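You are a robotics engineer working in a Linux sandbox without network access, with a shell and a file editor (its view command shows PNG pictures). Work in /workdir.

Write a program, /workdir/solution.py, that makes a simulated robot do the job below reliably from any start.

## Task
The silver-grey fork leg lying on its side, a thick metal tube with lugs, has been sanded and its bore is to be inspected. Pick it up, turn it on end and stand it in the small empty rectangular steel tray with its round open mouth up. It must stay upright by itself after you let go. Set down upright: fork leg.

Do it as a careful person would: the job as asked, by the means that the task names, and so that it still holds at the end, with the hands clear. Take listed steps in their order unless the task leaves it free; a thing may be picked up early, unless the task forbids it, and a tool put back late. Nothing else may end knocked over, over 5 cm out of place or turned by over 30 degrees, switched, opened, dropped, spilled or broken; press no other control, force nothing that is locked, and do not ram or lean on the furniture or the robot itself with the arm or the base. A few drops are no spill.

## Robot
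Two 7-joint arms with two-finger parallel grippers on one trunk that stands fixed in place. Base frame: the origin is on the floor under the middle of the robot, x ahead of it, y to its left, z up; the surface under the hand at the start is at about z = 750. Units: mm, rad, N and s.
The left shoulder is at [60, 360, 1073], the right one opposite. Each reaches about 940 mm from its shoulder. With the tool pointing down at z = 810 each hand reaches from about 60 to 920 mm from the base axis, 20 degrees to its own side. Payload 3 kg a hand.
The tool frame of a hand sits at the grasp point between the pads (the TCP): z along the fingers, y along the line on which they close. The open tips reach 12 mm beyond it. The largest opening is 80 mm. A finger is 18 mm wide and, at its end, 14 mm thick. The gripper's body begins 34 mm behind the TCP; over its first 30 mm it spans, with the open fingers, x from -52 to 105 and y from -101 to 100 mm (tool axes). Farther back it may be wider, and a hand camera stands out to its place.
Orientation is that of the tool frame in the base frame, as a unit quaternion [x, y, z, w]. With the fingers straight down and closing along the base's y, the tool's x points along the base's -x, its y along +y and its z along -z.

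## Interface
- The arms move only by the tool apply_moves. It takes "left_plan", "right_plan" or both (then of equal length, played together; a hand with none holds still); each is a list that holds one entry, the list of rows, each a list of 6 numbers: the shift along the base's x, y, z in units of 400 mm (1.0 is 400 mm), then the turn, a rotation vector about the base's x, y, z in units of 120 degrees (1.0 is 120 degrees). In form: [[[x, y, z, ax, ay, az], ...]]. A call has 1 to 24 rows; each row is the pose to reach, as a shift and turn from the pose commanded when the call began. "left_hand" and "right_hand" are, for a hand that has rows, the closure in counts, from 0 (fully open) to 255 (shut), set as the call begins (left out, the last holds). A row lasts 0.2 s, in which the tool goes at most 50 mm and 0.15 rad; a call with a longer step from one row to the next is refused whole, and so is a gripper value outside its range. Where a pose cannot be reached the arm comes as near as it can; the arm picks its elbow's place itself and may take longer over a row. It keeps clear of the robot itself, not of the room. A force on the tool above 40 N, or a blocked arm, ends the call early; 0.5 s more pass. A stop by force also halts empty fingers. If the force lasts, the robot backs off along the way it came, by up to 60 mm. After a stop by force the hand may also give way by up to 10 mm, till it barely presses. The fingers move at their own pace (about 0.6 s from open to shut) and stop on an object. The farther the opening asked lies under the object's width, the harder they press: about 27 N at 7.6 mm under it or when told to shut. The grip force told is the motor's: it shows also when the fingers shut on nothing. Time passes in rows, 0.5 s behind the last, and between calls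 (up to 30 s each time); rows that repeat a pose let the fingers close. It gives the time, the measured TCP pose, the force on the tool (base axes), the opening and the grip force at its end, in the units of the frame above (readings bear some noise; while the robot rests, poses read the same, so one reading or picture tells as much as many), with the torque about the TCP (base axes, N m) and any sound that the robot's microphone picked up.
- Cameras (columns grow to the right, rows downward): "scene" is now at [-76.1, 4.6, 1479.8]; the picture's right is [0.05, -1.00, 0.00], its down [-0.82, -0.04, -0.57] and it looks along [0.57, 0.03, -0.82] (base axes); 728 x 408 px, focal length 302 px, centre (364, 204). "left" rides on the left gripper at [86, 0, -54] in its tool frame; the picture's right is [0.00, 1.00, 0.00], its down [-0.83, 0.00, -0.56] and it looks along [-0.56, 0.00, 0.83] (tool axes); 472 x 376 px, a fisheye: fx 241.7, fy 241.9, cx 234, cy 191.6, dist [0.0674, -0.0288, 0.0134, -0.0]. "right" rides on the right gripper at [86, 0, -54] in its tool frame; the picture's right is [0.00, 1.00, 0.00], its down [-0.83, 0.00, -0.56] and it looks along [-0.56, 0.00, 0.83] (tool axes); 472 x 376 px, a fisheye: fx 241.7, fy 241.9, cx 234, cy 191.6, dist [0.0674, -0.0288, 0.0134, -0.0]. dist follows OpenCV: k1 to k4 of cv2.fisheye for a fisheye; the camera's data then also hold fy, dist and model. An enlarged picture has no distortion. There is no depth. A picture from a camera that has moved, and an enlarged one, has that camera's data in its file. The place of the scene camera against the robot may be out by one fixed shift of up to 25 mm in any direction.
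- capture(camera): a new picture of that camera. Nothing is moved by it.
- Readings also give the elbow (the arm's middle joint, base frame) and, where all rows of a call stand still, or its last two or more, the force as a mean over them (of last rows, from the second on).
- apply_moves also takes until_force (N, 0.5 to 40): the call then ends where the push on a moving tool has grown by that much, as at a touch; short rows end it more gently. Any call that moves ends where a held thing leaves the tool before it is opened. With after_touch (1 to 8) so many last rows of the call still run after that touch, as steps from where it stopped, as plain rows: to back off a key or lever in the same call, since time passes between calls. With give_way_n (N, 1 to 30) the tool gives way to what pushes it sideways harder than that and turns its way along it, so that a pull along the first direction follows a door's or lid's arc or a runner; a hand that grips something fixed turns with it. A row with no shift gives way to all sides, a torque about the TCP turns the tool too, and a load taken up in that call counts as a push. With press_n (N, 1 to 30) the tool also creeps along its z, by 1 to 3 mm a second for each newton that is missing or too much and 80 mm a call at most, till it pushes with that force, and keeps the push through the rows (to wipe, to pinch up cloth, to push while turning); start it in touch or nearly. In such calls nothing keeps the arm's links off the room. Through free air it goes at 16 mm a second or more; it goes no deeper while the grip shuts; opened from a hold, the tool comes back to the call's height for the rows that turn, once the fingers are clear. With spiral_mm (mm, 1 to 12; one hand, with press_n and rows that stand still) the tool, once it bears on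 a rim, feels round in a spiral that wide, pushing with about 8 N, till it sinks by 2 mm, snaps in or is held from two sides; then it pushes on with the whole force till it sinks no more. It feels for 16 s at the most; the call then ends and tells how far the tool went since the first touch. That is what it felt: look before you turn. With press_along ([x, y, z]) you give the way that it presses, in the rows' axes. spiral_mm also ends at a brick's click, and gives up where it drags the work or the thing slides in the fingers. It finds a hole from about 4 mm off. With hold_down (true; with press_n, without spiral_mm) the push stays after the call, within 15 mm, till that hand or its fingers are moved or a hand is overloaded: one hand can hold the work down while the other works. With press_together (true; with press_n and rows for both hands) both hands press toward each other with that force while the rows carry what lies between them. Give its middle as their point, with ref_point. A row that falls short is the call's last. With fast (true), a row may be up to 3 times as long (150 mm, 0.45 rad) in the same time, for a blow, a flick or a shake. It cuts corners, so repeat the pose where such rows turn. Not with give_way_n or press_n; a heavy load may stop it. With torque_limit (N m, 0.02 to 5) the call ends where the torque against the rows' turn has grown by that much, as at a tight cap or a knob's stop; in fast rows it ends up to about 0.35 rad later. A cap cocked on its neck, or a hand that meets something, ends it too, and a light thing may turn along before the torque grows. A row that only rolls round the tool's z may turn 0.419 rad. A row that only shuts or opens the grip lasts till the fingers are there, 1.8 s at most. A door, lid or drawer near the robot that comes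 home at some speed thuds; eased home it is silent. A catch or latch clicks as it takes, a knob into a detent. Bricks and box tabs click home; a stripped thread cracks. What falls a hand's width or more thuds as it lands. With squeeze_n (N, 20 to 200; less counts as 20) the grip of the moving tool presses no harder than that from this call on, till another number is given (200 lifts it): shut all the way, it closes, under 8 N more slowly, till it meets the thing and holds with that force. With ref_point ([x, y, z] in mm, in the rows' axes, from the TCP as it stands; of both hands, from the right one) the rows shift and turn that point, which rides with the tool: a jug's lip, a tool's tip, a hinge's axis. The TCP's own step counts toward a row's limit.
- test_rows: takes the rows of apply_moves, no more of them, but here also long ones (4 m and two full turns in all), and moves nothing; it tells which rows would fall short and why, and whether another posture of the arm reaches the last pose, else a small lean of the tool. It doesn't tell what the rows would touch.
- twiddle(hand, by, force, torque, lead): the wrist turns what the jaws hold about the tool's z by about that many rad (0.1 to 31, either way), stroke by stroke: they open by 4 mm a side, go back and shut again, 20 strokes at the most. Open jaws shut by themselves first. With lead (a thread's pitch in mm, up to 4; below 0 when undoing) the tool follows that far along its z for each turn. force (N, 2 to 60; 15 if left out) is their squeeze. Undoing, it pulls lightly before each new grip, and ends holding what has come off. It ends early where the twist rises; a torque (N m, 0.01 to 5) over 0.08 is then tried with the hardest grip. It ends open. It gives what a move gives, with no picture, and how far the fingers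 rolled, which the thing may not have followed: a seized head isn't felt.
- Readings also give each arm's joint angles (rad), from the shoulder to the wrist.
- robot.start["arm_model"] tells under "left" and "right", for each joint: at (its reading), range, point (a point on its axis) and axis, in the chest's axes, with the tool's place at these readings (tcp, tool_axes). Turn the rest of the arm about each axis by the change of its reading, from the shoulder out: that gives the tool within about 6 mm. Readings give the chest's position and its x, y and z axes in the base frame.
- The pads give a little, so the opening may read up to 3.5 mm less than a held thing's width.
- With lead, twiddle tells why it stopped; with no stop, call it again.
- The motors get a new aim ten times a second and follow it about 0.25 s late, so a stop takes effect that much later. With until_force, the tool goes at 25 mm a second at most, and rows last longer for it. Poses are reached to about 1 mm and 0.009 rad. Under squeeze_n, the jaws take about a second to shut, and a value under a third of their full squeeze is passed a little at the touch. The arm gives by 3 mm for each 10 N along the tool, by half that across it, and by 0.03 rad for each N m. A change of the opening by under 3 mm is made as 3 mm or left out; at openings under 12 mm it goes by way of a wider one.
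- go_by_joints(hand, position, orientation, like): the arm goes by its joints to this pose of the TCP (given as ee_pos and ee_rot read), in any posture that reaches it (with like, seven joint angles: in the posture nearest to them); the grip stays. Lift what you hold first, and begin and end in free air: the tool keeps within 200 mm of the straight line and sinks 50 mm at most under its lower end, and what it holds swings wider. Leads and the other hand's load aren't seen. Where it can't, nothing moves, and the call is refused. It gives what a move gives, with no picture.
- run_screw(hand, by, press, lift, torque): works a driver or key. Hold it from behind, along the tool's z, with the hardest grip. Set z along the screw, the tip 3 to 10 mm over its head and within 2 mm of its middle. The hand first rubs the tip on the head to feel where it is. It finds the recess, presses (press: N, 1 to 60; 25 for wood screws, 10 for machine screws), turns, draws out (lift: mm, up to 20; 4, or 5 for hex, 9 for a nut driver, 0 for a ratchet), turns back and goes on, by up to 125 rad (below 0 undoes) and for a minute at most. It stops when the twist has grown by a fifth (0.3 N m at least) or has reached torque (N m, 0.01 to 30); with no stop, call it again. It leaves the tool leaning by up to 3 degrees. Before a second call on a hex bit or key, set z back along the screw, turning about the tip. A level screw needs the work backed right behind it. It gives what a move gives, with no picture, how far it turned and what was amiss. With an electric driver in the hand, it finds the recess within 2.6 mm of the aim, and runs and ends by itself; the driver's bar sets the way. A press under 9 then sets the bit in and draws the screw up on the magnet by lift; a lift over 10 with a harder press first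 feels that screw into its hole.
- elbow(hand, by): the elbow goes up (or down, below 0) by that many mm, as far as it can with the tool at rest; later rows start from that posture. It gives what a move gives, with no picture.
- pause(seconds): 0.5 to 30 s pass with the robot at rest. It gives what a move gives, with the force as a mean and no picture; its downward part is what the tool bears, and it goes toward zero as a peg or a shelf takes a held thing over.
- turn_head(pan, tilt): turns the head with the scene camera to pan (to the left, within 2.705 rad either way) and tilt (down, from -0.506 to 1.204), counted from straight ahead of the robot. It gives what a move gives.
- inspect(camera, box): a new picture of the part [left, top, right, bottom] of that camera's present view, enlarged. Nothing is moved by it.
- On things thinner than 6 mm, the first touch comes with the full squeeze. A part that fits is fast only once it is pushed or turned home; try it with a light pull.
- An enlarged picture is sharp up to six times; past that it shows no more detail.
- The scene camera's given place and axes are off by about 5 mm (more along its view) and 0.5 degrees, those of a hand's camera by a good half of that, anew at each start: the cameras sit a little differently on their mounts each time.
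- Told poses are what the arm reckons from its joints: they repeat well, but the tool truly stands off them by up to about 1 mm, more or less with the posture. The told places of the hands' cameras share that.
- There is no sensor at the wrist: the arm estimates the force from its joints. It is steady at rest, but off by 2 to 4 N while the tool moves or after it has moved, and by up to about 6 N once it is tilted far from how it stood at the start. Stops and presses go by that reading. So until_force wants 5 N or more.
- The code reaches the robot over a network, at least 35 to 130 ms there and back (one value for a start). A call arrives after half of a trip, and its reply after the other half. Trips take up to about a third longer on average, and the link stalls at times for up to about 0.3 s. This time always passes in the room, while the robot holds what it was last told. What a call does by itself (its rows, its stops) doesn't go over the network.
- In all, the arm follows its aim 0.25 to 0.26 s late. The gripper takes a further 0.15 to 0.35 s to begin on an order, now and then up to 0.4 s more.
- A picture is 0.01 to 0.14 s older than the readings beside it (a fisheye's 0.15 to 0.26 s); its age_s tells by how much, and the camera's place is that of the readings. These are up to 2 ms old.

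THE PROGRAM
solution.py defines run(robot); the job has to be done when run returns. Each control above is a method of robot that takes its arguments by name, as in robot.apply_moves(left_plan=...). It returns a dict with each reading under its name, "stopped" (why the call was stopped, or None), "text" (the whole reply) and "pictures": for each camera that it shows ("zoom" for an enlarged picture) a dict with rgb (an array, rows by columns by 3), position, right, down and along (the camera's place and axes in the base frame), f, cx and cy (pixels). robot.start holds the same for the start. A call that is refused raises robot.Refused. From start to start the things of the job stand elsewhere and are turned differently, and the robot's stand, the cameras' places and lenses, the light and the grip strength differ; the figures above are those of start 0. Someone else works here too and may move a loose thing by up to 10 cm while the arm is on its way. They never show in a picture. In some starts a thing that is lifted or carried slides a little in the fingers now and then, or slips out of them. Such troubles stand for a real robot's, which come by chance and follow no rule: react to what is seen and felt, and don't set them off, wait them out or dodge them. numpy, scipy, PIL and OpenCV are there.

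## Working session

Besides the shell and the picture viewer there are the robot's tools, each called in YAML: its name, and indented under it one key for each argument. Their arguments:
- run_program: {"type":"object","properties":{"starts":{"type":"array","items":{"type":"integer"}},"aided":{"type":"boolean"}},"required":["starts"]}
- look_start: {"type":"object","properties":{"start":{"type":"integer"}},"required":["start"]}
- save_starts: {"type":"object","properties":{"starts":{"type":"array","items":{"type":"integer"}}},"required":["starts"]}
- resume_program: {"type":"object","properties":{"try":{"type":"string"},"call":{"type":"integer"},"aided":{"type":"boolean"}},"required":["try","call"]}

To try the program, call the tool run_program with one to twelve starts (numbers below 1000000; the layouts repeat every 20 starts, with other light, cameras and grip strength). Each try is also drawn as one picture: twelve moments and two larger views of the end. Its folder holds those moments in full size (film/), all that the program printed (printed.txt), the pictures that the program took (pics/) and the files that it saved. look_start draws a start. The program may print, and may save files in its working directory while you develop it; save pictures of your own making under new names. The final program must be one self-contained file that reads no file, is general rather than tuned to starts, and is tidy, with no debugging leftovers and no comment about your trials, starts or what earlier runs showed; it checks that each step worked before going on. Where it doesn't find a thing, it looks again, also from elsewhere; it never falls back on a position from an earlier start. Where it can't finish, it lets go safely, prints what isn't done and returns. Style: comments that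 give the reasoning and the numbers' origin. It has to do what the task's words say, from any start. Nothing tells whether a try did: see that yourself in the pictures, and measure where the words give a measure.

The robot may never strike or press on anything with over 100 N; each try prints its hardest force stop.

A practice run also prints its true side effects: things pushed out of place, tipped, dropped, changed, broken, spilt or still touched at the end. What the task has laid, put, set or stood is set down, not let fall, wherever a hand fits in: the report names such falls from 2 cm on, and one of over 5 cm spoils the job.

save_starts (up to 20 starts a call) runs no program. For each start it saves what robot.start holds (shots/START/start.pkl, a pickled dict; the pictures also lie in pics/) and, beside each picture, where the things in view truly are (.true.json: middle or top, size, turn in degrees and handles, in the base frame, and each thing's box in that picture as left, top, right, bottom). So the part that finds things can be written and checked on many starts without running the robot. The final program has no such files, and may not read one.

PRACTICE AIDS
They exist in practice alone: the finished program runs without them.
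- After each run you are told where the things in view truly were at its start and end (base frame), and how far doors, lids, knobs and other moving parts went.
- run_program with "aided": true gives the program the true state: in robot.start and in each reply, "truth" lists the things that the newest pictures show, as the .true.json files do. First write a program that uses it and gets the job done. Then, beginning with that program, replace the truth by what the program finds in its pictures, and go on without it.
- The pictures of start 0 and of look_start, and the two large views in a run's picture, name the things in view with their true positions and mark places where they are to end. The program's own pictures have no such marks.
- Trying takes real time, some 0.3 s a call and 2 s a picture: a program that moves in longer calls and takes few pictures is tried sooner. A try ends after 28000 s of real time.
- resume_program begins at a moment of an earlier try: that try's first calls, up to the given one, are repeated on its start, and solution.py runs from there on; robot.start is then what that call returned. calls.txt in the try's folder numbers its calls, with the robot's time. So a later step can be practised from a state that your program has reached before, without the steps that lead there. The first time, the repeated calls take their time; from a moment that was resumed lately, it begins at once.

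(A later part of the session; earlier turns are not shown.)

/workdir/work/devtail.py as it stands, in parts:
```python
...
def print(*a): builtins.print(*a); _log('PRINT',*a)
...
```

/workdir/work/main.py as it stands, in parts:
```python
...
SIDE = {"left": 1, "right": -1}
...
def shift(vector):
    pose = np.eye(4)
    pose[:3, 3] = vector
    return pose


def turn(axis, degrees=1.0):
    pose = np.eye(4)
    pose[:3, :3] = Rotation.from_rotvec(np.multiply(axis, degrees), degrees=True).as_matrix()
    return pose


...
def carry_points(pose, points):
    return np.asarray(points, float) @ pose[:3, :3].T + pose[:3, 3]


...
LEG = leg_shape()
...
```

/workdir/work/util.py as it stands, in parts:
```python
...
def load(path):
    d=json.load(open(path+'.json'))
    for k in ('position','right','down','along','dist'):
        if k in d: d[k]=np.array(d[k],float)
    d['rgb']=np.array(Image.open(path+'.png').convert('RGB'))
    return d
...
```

View /workdir/runs/009_start19/film.png

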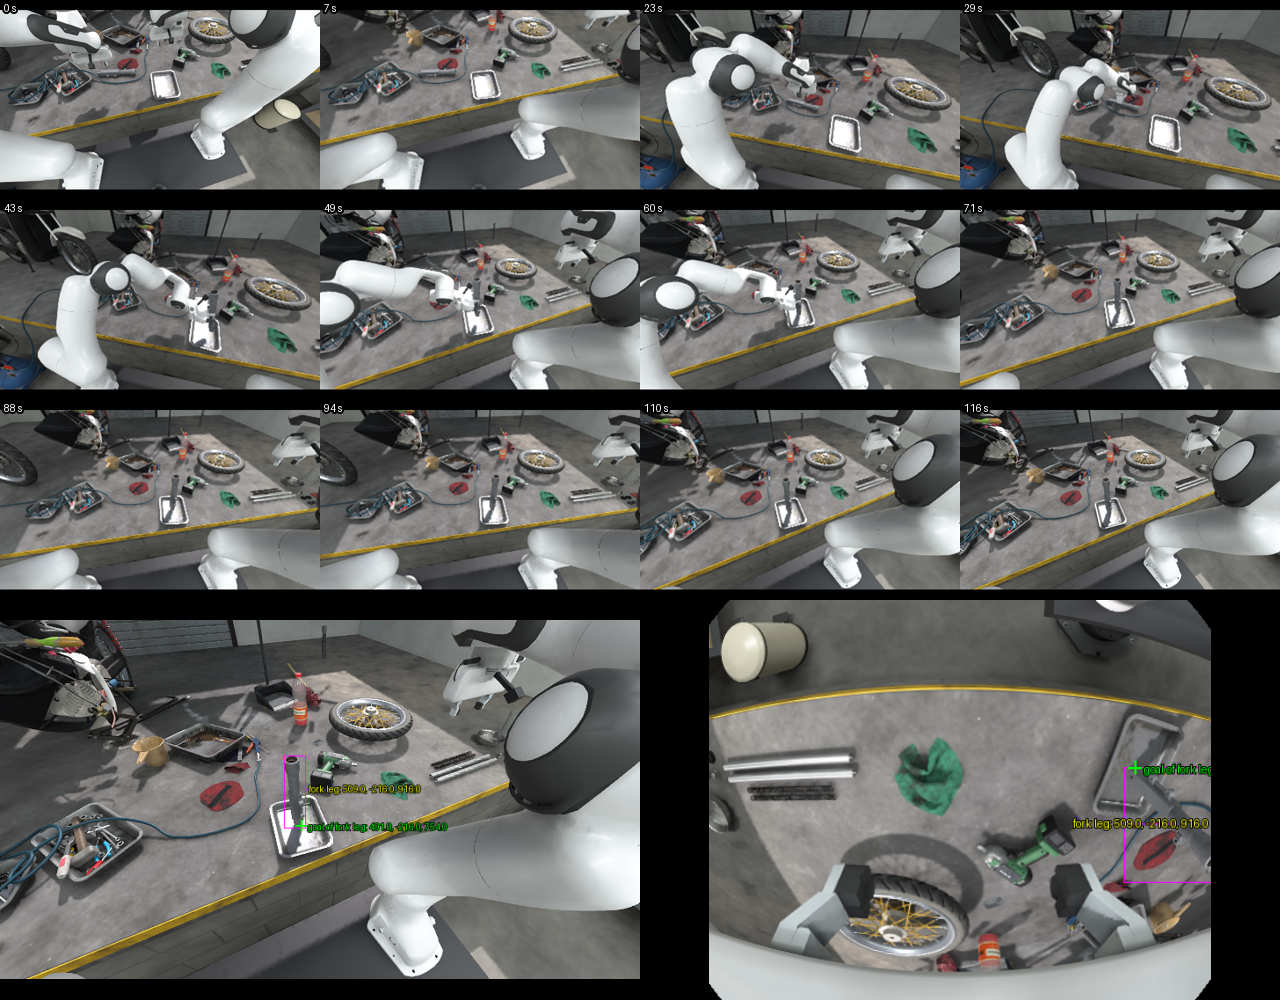

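```bash
cd /workdir && sed -n 41,52p runs/009_start19/log.txt | cut -c1-330; ls runs/009_start19/pics | grep png | tr '\n' ' '; cat work/mont.py; cat work/dbg.py; cat work/util.py; sed -n 50,75p runs/009_start12/log.txt | cut -c1-200 | grep -v "^   best"
```

```text
32 left 11 {'until_force': 6} t 58.2 [488.5, -214.2, 933.5] Fz -2.9 gap 39.0 22.3 q [0.3, 0.7, 0.6, 1.8, 1.7, 0.8, 0.6] ez 1273.1 stopped in row 8 (left hand): the force on the tool changed by as much as w LEG [488.0, -215.0, 916.0] -98.0 tilt 1 TRAY [491.0, -216.0, 766.0]
33 capture left LEG [488.0, -215.0, 916.0] -98.0 tilt 1 TRAY [491.0, -216.0, 766.0]
   best [0.7] [ 487.5 -215.3  933.8] hd 82.2 lean 0.8 others [0.51 0.49]
35 inspect scene LEG [488.0, -215.0, 916.0] -98.0 tilt 1 TRAY [491.0, -216.0, 766.0]
   match measure_held [0.44 0.  ] [ 487.6 -214.4  929. ] mid [ 486.8 -218.5  913.1] hd 79.0 lean 14.9 {'scene': [2.4, 35.8, 11.9, 0.1, -0.2, 0.1], 'left': [-3.0, 1.5, 1.6, 0.1, 0.1, -0.1]}
PRINT Setback: the head camera does not show the leg in the hand
36 pause  LEG [488.0, -215.0, 916.0] -98.0 tilt 1 TRAY [491.0, -216.0, 766.0]
37 left 5 {'left_hand': 0} t 65.1 [488.6, -213.8, 933.1] Fz 1.3 gap 80.0 0.0 q [0.3, 0.7, 0.6, 1.8, 1.7, 0.8, 0.6] ez 1273.1  LEG [488.0, -217.0, 916.0] -98.0 tilt 0 TRAY [491.0, -216.0, 766.0]
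38 left 24  t 71.2 [330.3, 680.2, 1229.8] Fz -1.1 gap 80.0 0.0 q [-0.4, -0.5, -0.4, 2.1, -0.2, 1.5, -0.7] ez 1390.0  LEG [509.0, -216.0, 916.0] -86.0 tilt 0
40 inspect scene LEG [509.0, -216.0, 916.0] -86.0 tilt 0
42 inspect scene LEG [509.0, -216.0, 916.0] -86.0 tilt 0
   best [0.9] [ 490.2 -215.7  750. ] hd 173.2 lean 89.9 others [0.59]
000_left.png 000_right.png 000_scene.png 005_zoom.png 008_zoom.png 010_zoom.png 015_left.png 018_left.png 021_left.png 027_left.png 029_zoom.png 032_left.png 034_zoom.png 036_left.png 039_zoom.png 041_left.png 043_zoom.png 050_zoom.png 053_zoom.png 055_zoom.png 057_zoom.png 060_zoom.png 065_zoom.png 068_zoom.png 070_zoom.png 072_zoom.png 075_zoom.png import sys
from PIL import Image
out=sys.argv[1]; cols=int(sys.argv[2]); fs=sys.argv[3:]
ims=[Image.open(f).convert('RGB') for f in fs]
w=max(i.size[0] for i in ims); h=max(i.size[1] for i in ims)
im=Image.new('RGB',(w*cols,h*((len(ims)+cols-1)//cols)))
for k,i in enumerate(ims): im.paste(i,((k%cols)*w,(k//cols)*h))
im.save(out)
import cv2, numpy as np
from PIL import Image
def overlay(view,shape,pose,error=None,col=(0,255,0),im=None):
    im=view.rgb.astype(np.uint8).copy() if im is None else im
    for p in view.outline(shape,pose,view.error if error is None else error)[1]:
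        x,y=np.round(p).astype(int); im[y,x]=col
    return im
def mont(ims,cols,out):
    w=max(i.shape[1] for i in ims); h=max(i.shape[0] for i in ims)
    im=Image.new('RGB',(w*cols,h*((len(ims)+cols-1)//cols)))
    for k,i in enumerate(ims): im.paste(Image.fromarray(i),((k%cols)*w,(k//cols)*h))
    im.save(out)
import numpy as np, json, cv2
from PIL import Image
def load(path):
    d=json.load(open(path+'.json'))
    for k in ('position','right','down','along','dist'):
        if k in d: d[k]=np.array(d[k],float)
    d['rgb']=np.array(Image.open(path+'.png').convert('RGB'))
    return d
def project(c,P):
    q=(np.asarray(P,float)-c['position'])@np.array([c['right'],c['down'],c['along']]).T
    if c.get('model')=='fisheye':
        r=np.hypot(q[...,0],q[...,1])+1e-9; th=np.arctan2(r,q[...,2]); k=c['dist']; t2=th*th
        td=th*(1+t2*(k[0]+t2*(k[1]+t2*(k[2]+t2*k[3]))))
        return np.stack([c['cx']+c['f']*td*q[...,0]/r, c['cy']+c['fy']*td*q[...,1]/r],-1)
    return np.stack([c['cx']+c['f']*q[...,0]/q[...,2], c['cy']+c['f']*q[...,1]/q[...,2]],-1)
def ortho(c,o,u,v,ur,vr,s):
    a=np.arange(ur[0],ur[1],s); b=np.arange(vr[0],vr[1],s)
    P=np.array(o)+a[None,:,None]*np.array(u)+b[:,None,None]*np.array(v)
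    uv=project(c,P).astype(np.float32)-0.5
    return cv2.remap(c['rgb'],uv[...,0],uv[...,1],cv2.INTER_CUBIC)
43 right 19  t 89.7 [565.2, -148.4, 942.2] Fz -7.2 gap 38.8 35.8 q [0.2, 0.2, 0.1, 2.2, 0.6, 0.9, 1.0] ez 1364.8  LEG [572.0, -164.0, 937.0] 110.0 tilt 60 TRAY [517.0, -190.0, 766.0]
44 right 19  t 94.1 [517.1, -190.8, 997.7] Fz -5.0 gap 38.8 35.7 q [-0.0, 0.0, 0.0, 2.7, 2.0, 1.4, 0.4] ez 1387.0  LEG [516.0, -194.0, 981.0] 63.0 tilt 1 TRAY [517.0, -190.0, 766.0]
45 capture right LEG [516.0, -194.0, 981.0] 63.0 tilt 1 TRAY [517.0, -190.0, 766.0]
47 inspect scene LEG [516.0, -194.0, 981.0] 63.0 tilt 1 TRAY [517.0, -190.0, 766.0]
   match measure_held [0.69 0.68] [ 518.1 -192.   997.7] mid [ 518.2 -191.8  981.2] hd -126.8 lean 0.7 {'scene': [-0.1, 4.4, 15.3, 0.2, -0.0, -0.0], 'right': [0.4, -0.8, 2.2, 0.1, -0.3, -0.1]}
48 right 7  t 99.1 [515.7, -186.8, 946.6] Fz -3.6 gap 38.8 36.0 q [-0.0, 0.2, 0.0, 2.6, 2.0, 1.4, 0.3] ez 1369.1  LEG [515.0, -190.0, 930.0] 63.0 tilt 1 TRAY [517.0, -190.0, 766.0]
49 capture right LEG [515.0, -190.0, 930.0] 63.0 tilt 1 TRAY [517.0, -190.0, 766.0]
51 inspect scene LEG [515.0, -190.0, 930.0] 63.0 tilt 1 TRAY [517.0, -190.0, 766.0]
   match measure_held [0.67 0.68] [ 517.1 -187.9  947.1] mid [ 517.2 -187.9  930.6] hd -155.6 lean 0.3 {'scene': [2.4, 5.1, 16.8, 0.3, -0.1, -0.1], 'right': [0.5, -0.9, 2.1, 0.1, -0.3, -0.1]}
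52 right 11 {'until_force': 6} t 104.1 [516.7, -186.6, 932.8] Fz -2.8 gap 38.8 35.7 q [-0.0, 0.2, 0.0, 2.6, 2.0, 1.4, 0.3] ez 1362.0 stopped in row 8 (right hand): the force on the tool changed by as 
53 capture right LEG [516.0, -190.0, 916.0] 63.0 tilt 1 TRAY [517.0, -190.0, 766.0]
55 inspect scene LEG [516.0, -190.0, 916.0] 63.0 tilt 1 TRAY [517.0, -190.0, 766.0]
   match measure_held [0.68 0.68] [ 517.9 -187.9  932.9] mid [ 518.  -187.9  916.4] hd -153.9 lean 0.2 {'scene': [4.8, 5.3, 16.8, 0.4, -0.2, -0.1], 'right': [0.5, -0.9, 2.1, 0.1, -0.3, -0.1]}
56 right 5 {'right_hand': 0} t 109.1 [516.3, -186.4, 933.1] Fz 1.6 gap 79.7 0.0 q [-0.0, 0.2, 0.0, 2.6, 2.0, 1.4, 0.3] ez 1362.0  LEG [518.0, -189.0, 916.0] 63.0 tilt 0 TRAY [517.0, -190.0, 766.0]
57 right 4  t 110.5 [497.9, -222.5, 932.9] Fz 1.8 gap 79.7 0.1 q [-0.1, 0.2, -0.0, 2.7, 1.9, 1.5, 0.2] ez 1365.8  LEG [518.0, -189.0, 916.0] 63.0 tilt 0 TRAY [517.0, -190.0, 766.0]
58 right 4  t 111.9 [461.2, -293.9, 933.4] Fz 1.3 gap 79.7 0.1 q [-0.2, 0.2, -0.1, 2.7, 1.7, 1.6, 0.2] ez 1371.0  LEG [518.0, -189.0, 916.0] 63.0 tilt 0 TRAY [517.0, -190.0, 766.0]
59 pause  LEG [518.0, -189.0, 916.0] 63.0 tilt 0 TRAY [517.0, -190.0, 766.0]
61 inspect scene LEG [518.0, -189.0, 916.0] 63.0 tilt 0 TRAY [517.0, -190.0, 766.0]
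   match check_standing [0.64] [ 519.4 -186.9  933.2] mid [ 519.4 -187.   916.7] hd 82.5 lean 0.3 {'scene': [4.8, 5.3, 16.8, 0.4, -0.2, -0.1]}
PRINT The fork leg stands upright in the tray.
```

```bash
cd /workdir/work && cat > t4.py <<'E'
import pickle,glob,sys
from main import *
for d in sorted(glob.glob('../runs/00[89]_start*')):
    R=pickle.load(open(d+'/rec.pkl','rb')); out=[]
    for n,(name,kw,r) in enumerate(R):
        if name not in('apply_moves',): continue
        for h in SIDE:
            if abs(r[h+'_finger_gap']-39)<4:
                l=[t for t in r['truth'] if t['name']=='fork leg']
                if not l: continue
                T=shift(r[h+'_ee_pos'])@turn(Rotation.from_quat(r[h+'_ee_rot']).as_rotvec(degrees=True))
                p=carry_points(np.linalg.inv(T),l[0]['centre']).round().astype(int)
                out.append(f'{p[0]},{p[2]}')
    print(d[8:],' '.join(out))
# stable rests
P=LEG.corners; H=ConvexHull(P); com=np.array([149-178,-0.3,-0.2])
seen=set()
for s,e in zip(H.simplices,H.equations):
    q=com-(com@e[:3]+e[3])*e[:3]
    A=np.vstack([P[s].T,np.ones(3)]); w=np.linalg.lstsq(A,np.r_[q,1],rcond=None)[0]
    if w.min()>-0.02:
        k=(round(np.degrees(np.arctan2(-e[1],-e[2]))),round(np.degrees(np.arcsin(-e[0]))),round(-e[3]))
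        if k not in seen: seen.add(k); print('roll,pitch,height',k,'w',w.round(2))
E
python3 t4.py; python3 - <<'E'
import json,glob
for s in (0,6,9,12):
    for f in glob.glob(f'/workdir/shots/{s}/pics/*scene.true.json'):
        T=json.load(open(f)); T=T if isinstance(T,list) else T.get('things',T)
        print(s,[(t['name'],t.get('centre'),t.get('size')) for t in T if 'tray' in t['name'] and 'centre' in t])
E
ls /workdir/runs/008_start6/pics/*.png | head -5
```

```text
008_start1 -18,3 -16,9 -16,9 -16,10 -16,9 -16,9
008_start2 -17,0 -17,0 -17,-1 -18,-1 -17,-1 -18,0 -17,-1
008_start3 -16,-3 -16,-3 -16,-3 -15,-2 -15,-3
008_start4 -16,-2 -16,-2 -17,-2 -16,-2 -16,-2 -17,-2
008_start5 -18,4 -18,5 -17,6 -17,5 -17,6
008_start6 -18,0 -18,1 -18,1 -18,1 -18,1
008_start7 -19,2 -18,7 -18,7 -18,7 -18,7
008_start8 -17,1 -17,1 -17,2 -17,1 -17,1
009_start10 -17,1 -17,1 -16,3 -17,3 -17,3
009_start11 -20,6 -17,12 -16,13 -16,12 -17,12
009_start12 -16,2 -17,1 -16,-4 -16,-4 -17,-3 -17,-4 -17,-3 -17,-3 -17,-3
009_start13 -16,3 -16,4 -18,4 -17,5 -18,5
009_start14 -17,-5 -17,-5 -17,-2 -17,-3 -17,-3
009_start15 -16,0 -17,1 -17,1 -17,0 -17,0
009_start16 -17,-5 -18,-5 -18,-3 -19,-4 -18,-3
009_start17 -17,-1 -18,1 -18,1 -18,1 -18,1
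009_start18 -17,1 -17,1 -17,2 -17,2 -17,2
009_start19 -17,0 -17,6 -16,5 -17,4 -17,4 -17,5
009_start9 -18,3 -18,4 -19,2 -18,3 -18,3
roll,pitch,height (0, 1, 22) w [0.26 0.28 0.45]
roll,pitch,height (90, -6, 41) w [-0.    0.13  0.87]
roll,pitch,height (-180, 1, 22) w [0.45 0.28 0.26]
roll,pitch,height (0, 90, 178) w [0.5  0.24 0.26]
roll,pitch,height (-90, 6, 38) w [0.64 0.13 0.23]
roll,pitch,height (90, 0, 43) w [0.08 0.05 0.87]
roll,pitch,height (0, -90, 145) w [0.5  0.39 0.11]
0 [('small steel tray', [490.0, -219.0, 766.0], [205.0, 281.0, 33.0]), ('tool tray', [794.0, 523.0, 775.0], [356.0, 229.0, 50.0])]
6 [('tool tray', [744.0, 473.0, 775.0], [356.0, 229.0, 50.0]), ('small steel tray', [451.0, -53.0, 766.0], [205.0, 281.0, 33.0])]
9 [('small steel tray', [534.0, -186.0, 766.0], [205.0, 281.0, 33.0]), ('tool tray', [744.0, 523.0, 775.0], [356.0, 229.0, 50.0])]
12 [('small steel tray', [517.0, -190.0, 766.0], [205.0, 281.0, 33.0])]
/workdir/runs/008_start6/pics/000_left.png
/workdir/runs/008_start6/pics/000_right.png
/workdir/runs/008_start6/pics/000_scene.png
/workdir/runs/008_start6/pics/005_zoom.png
/workdir/runs/008_start6/pics/008_zoom.png
```

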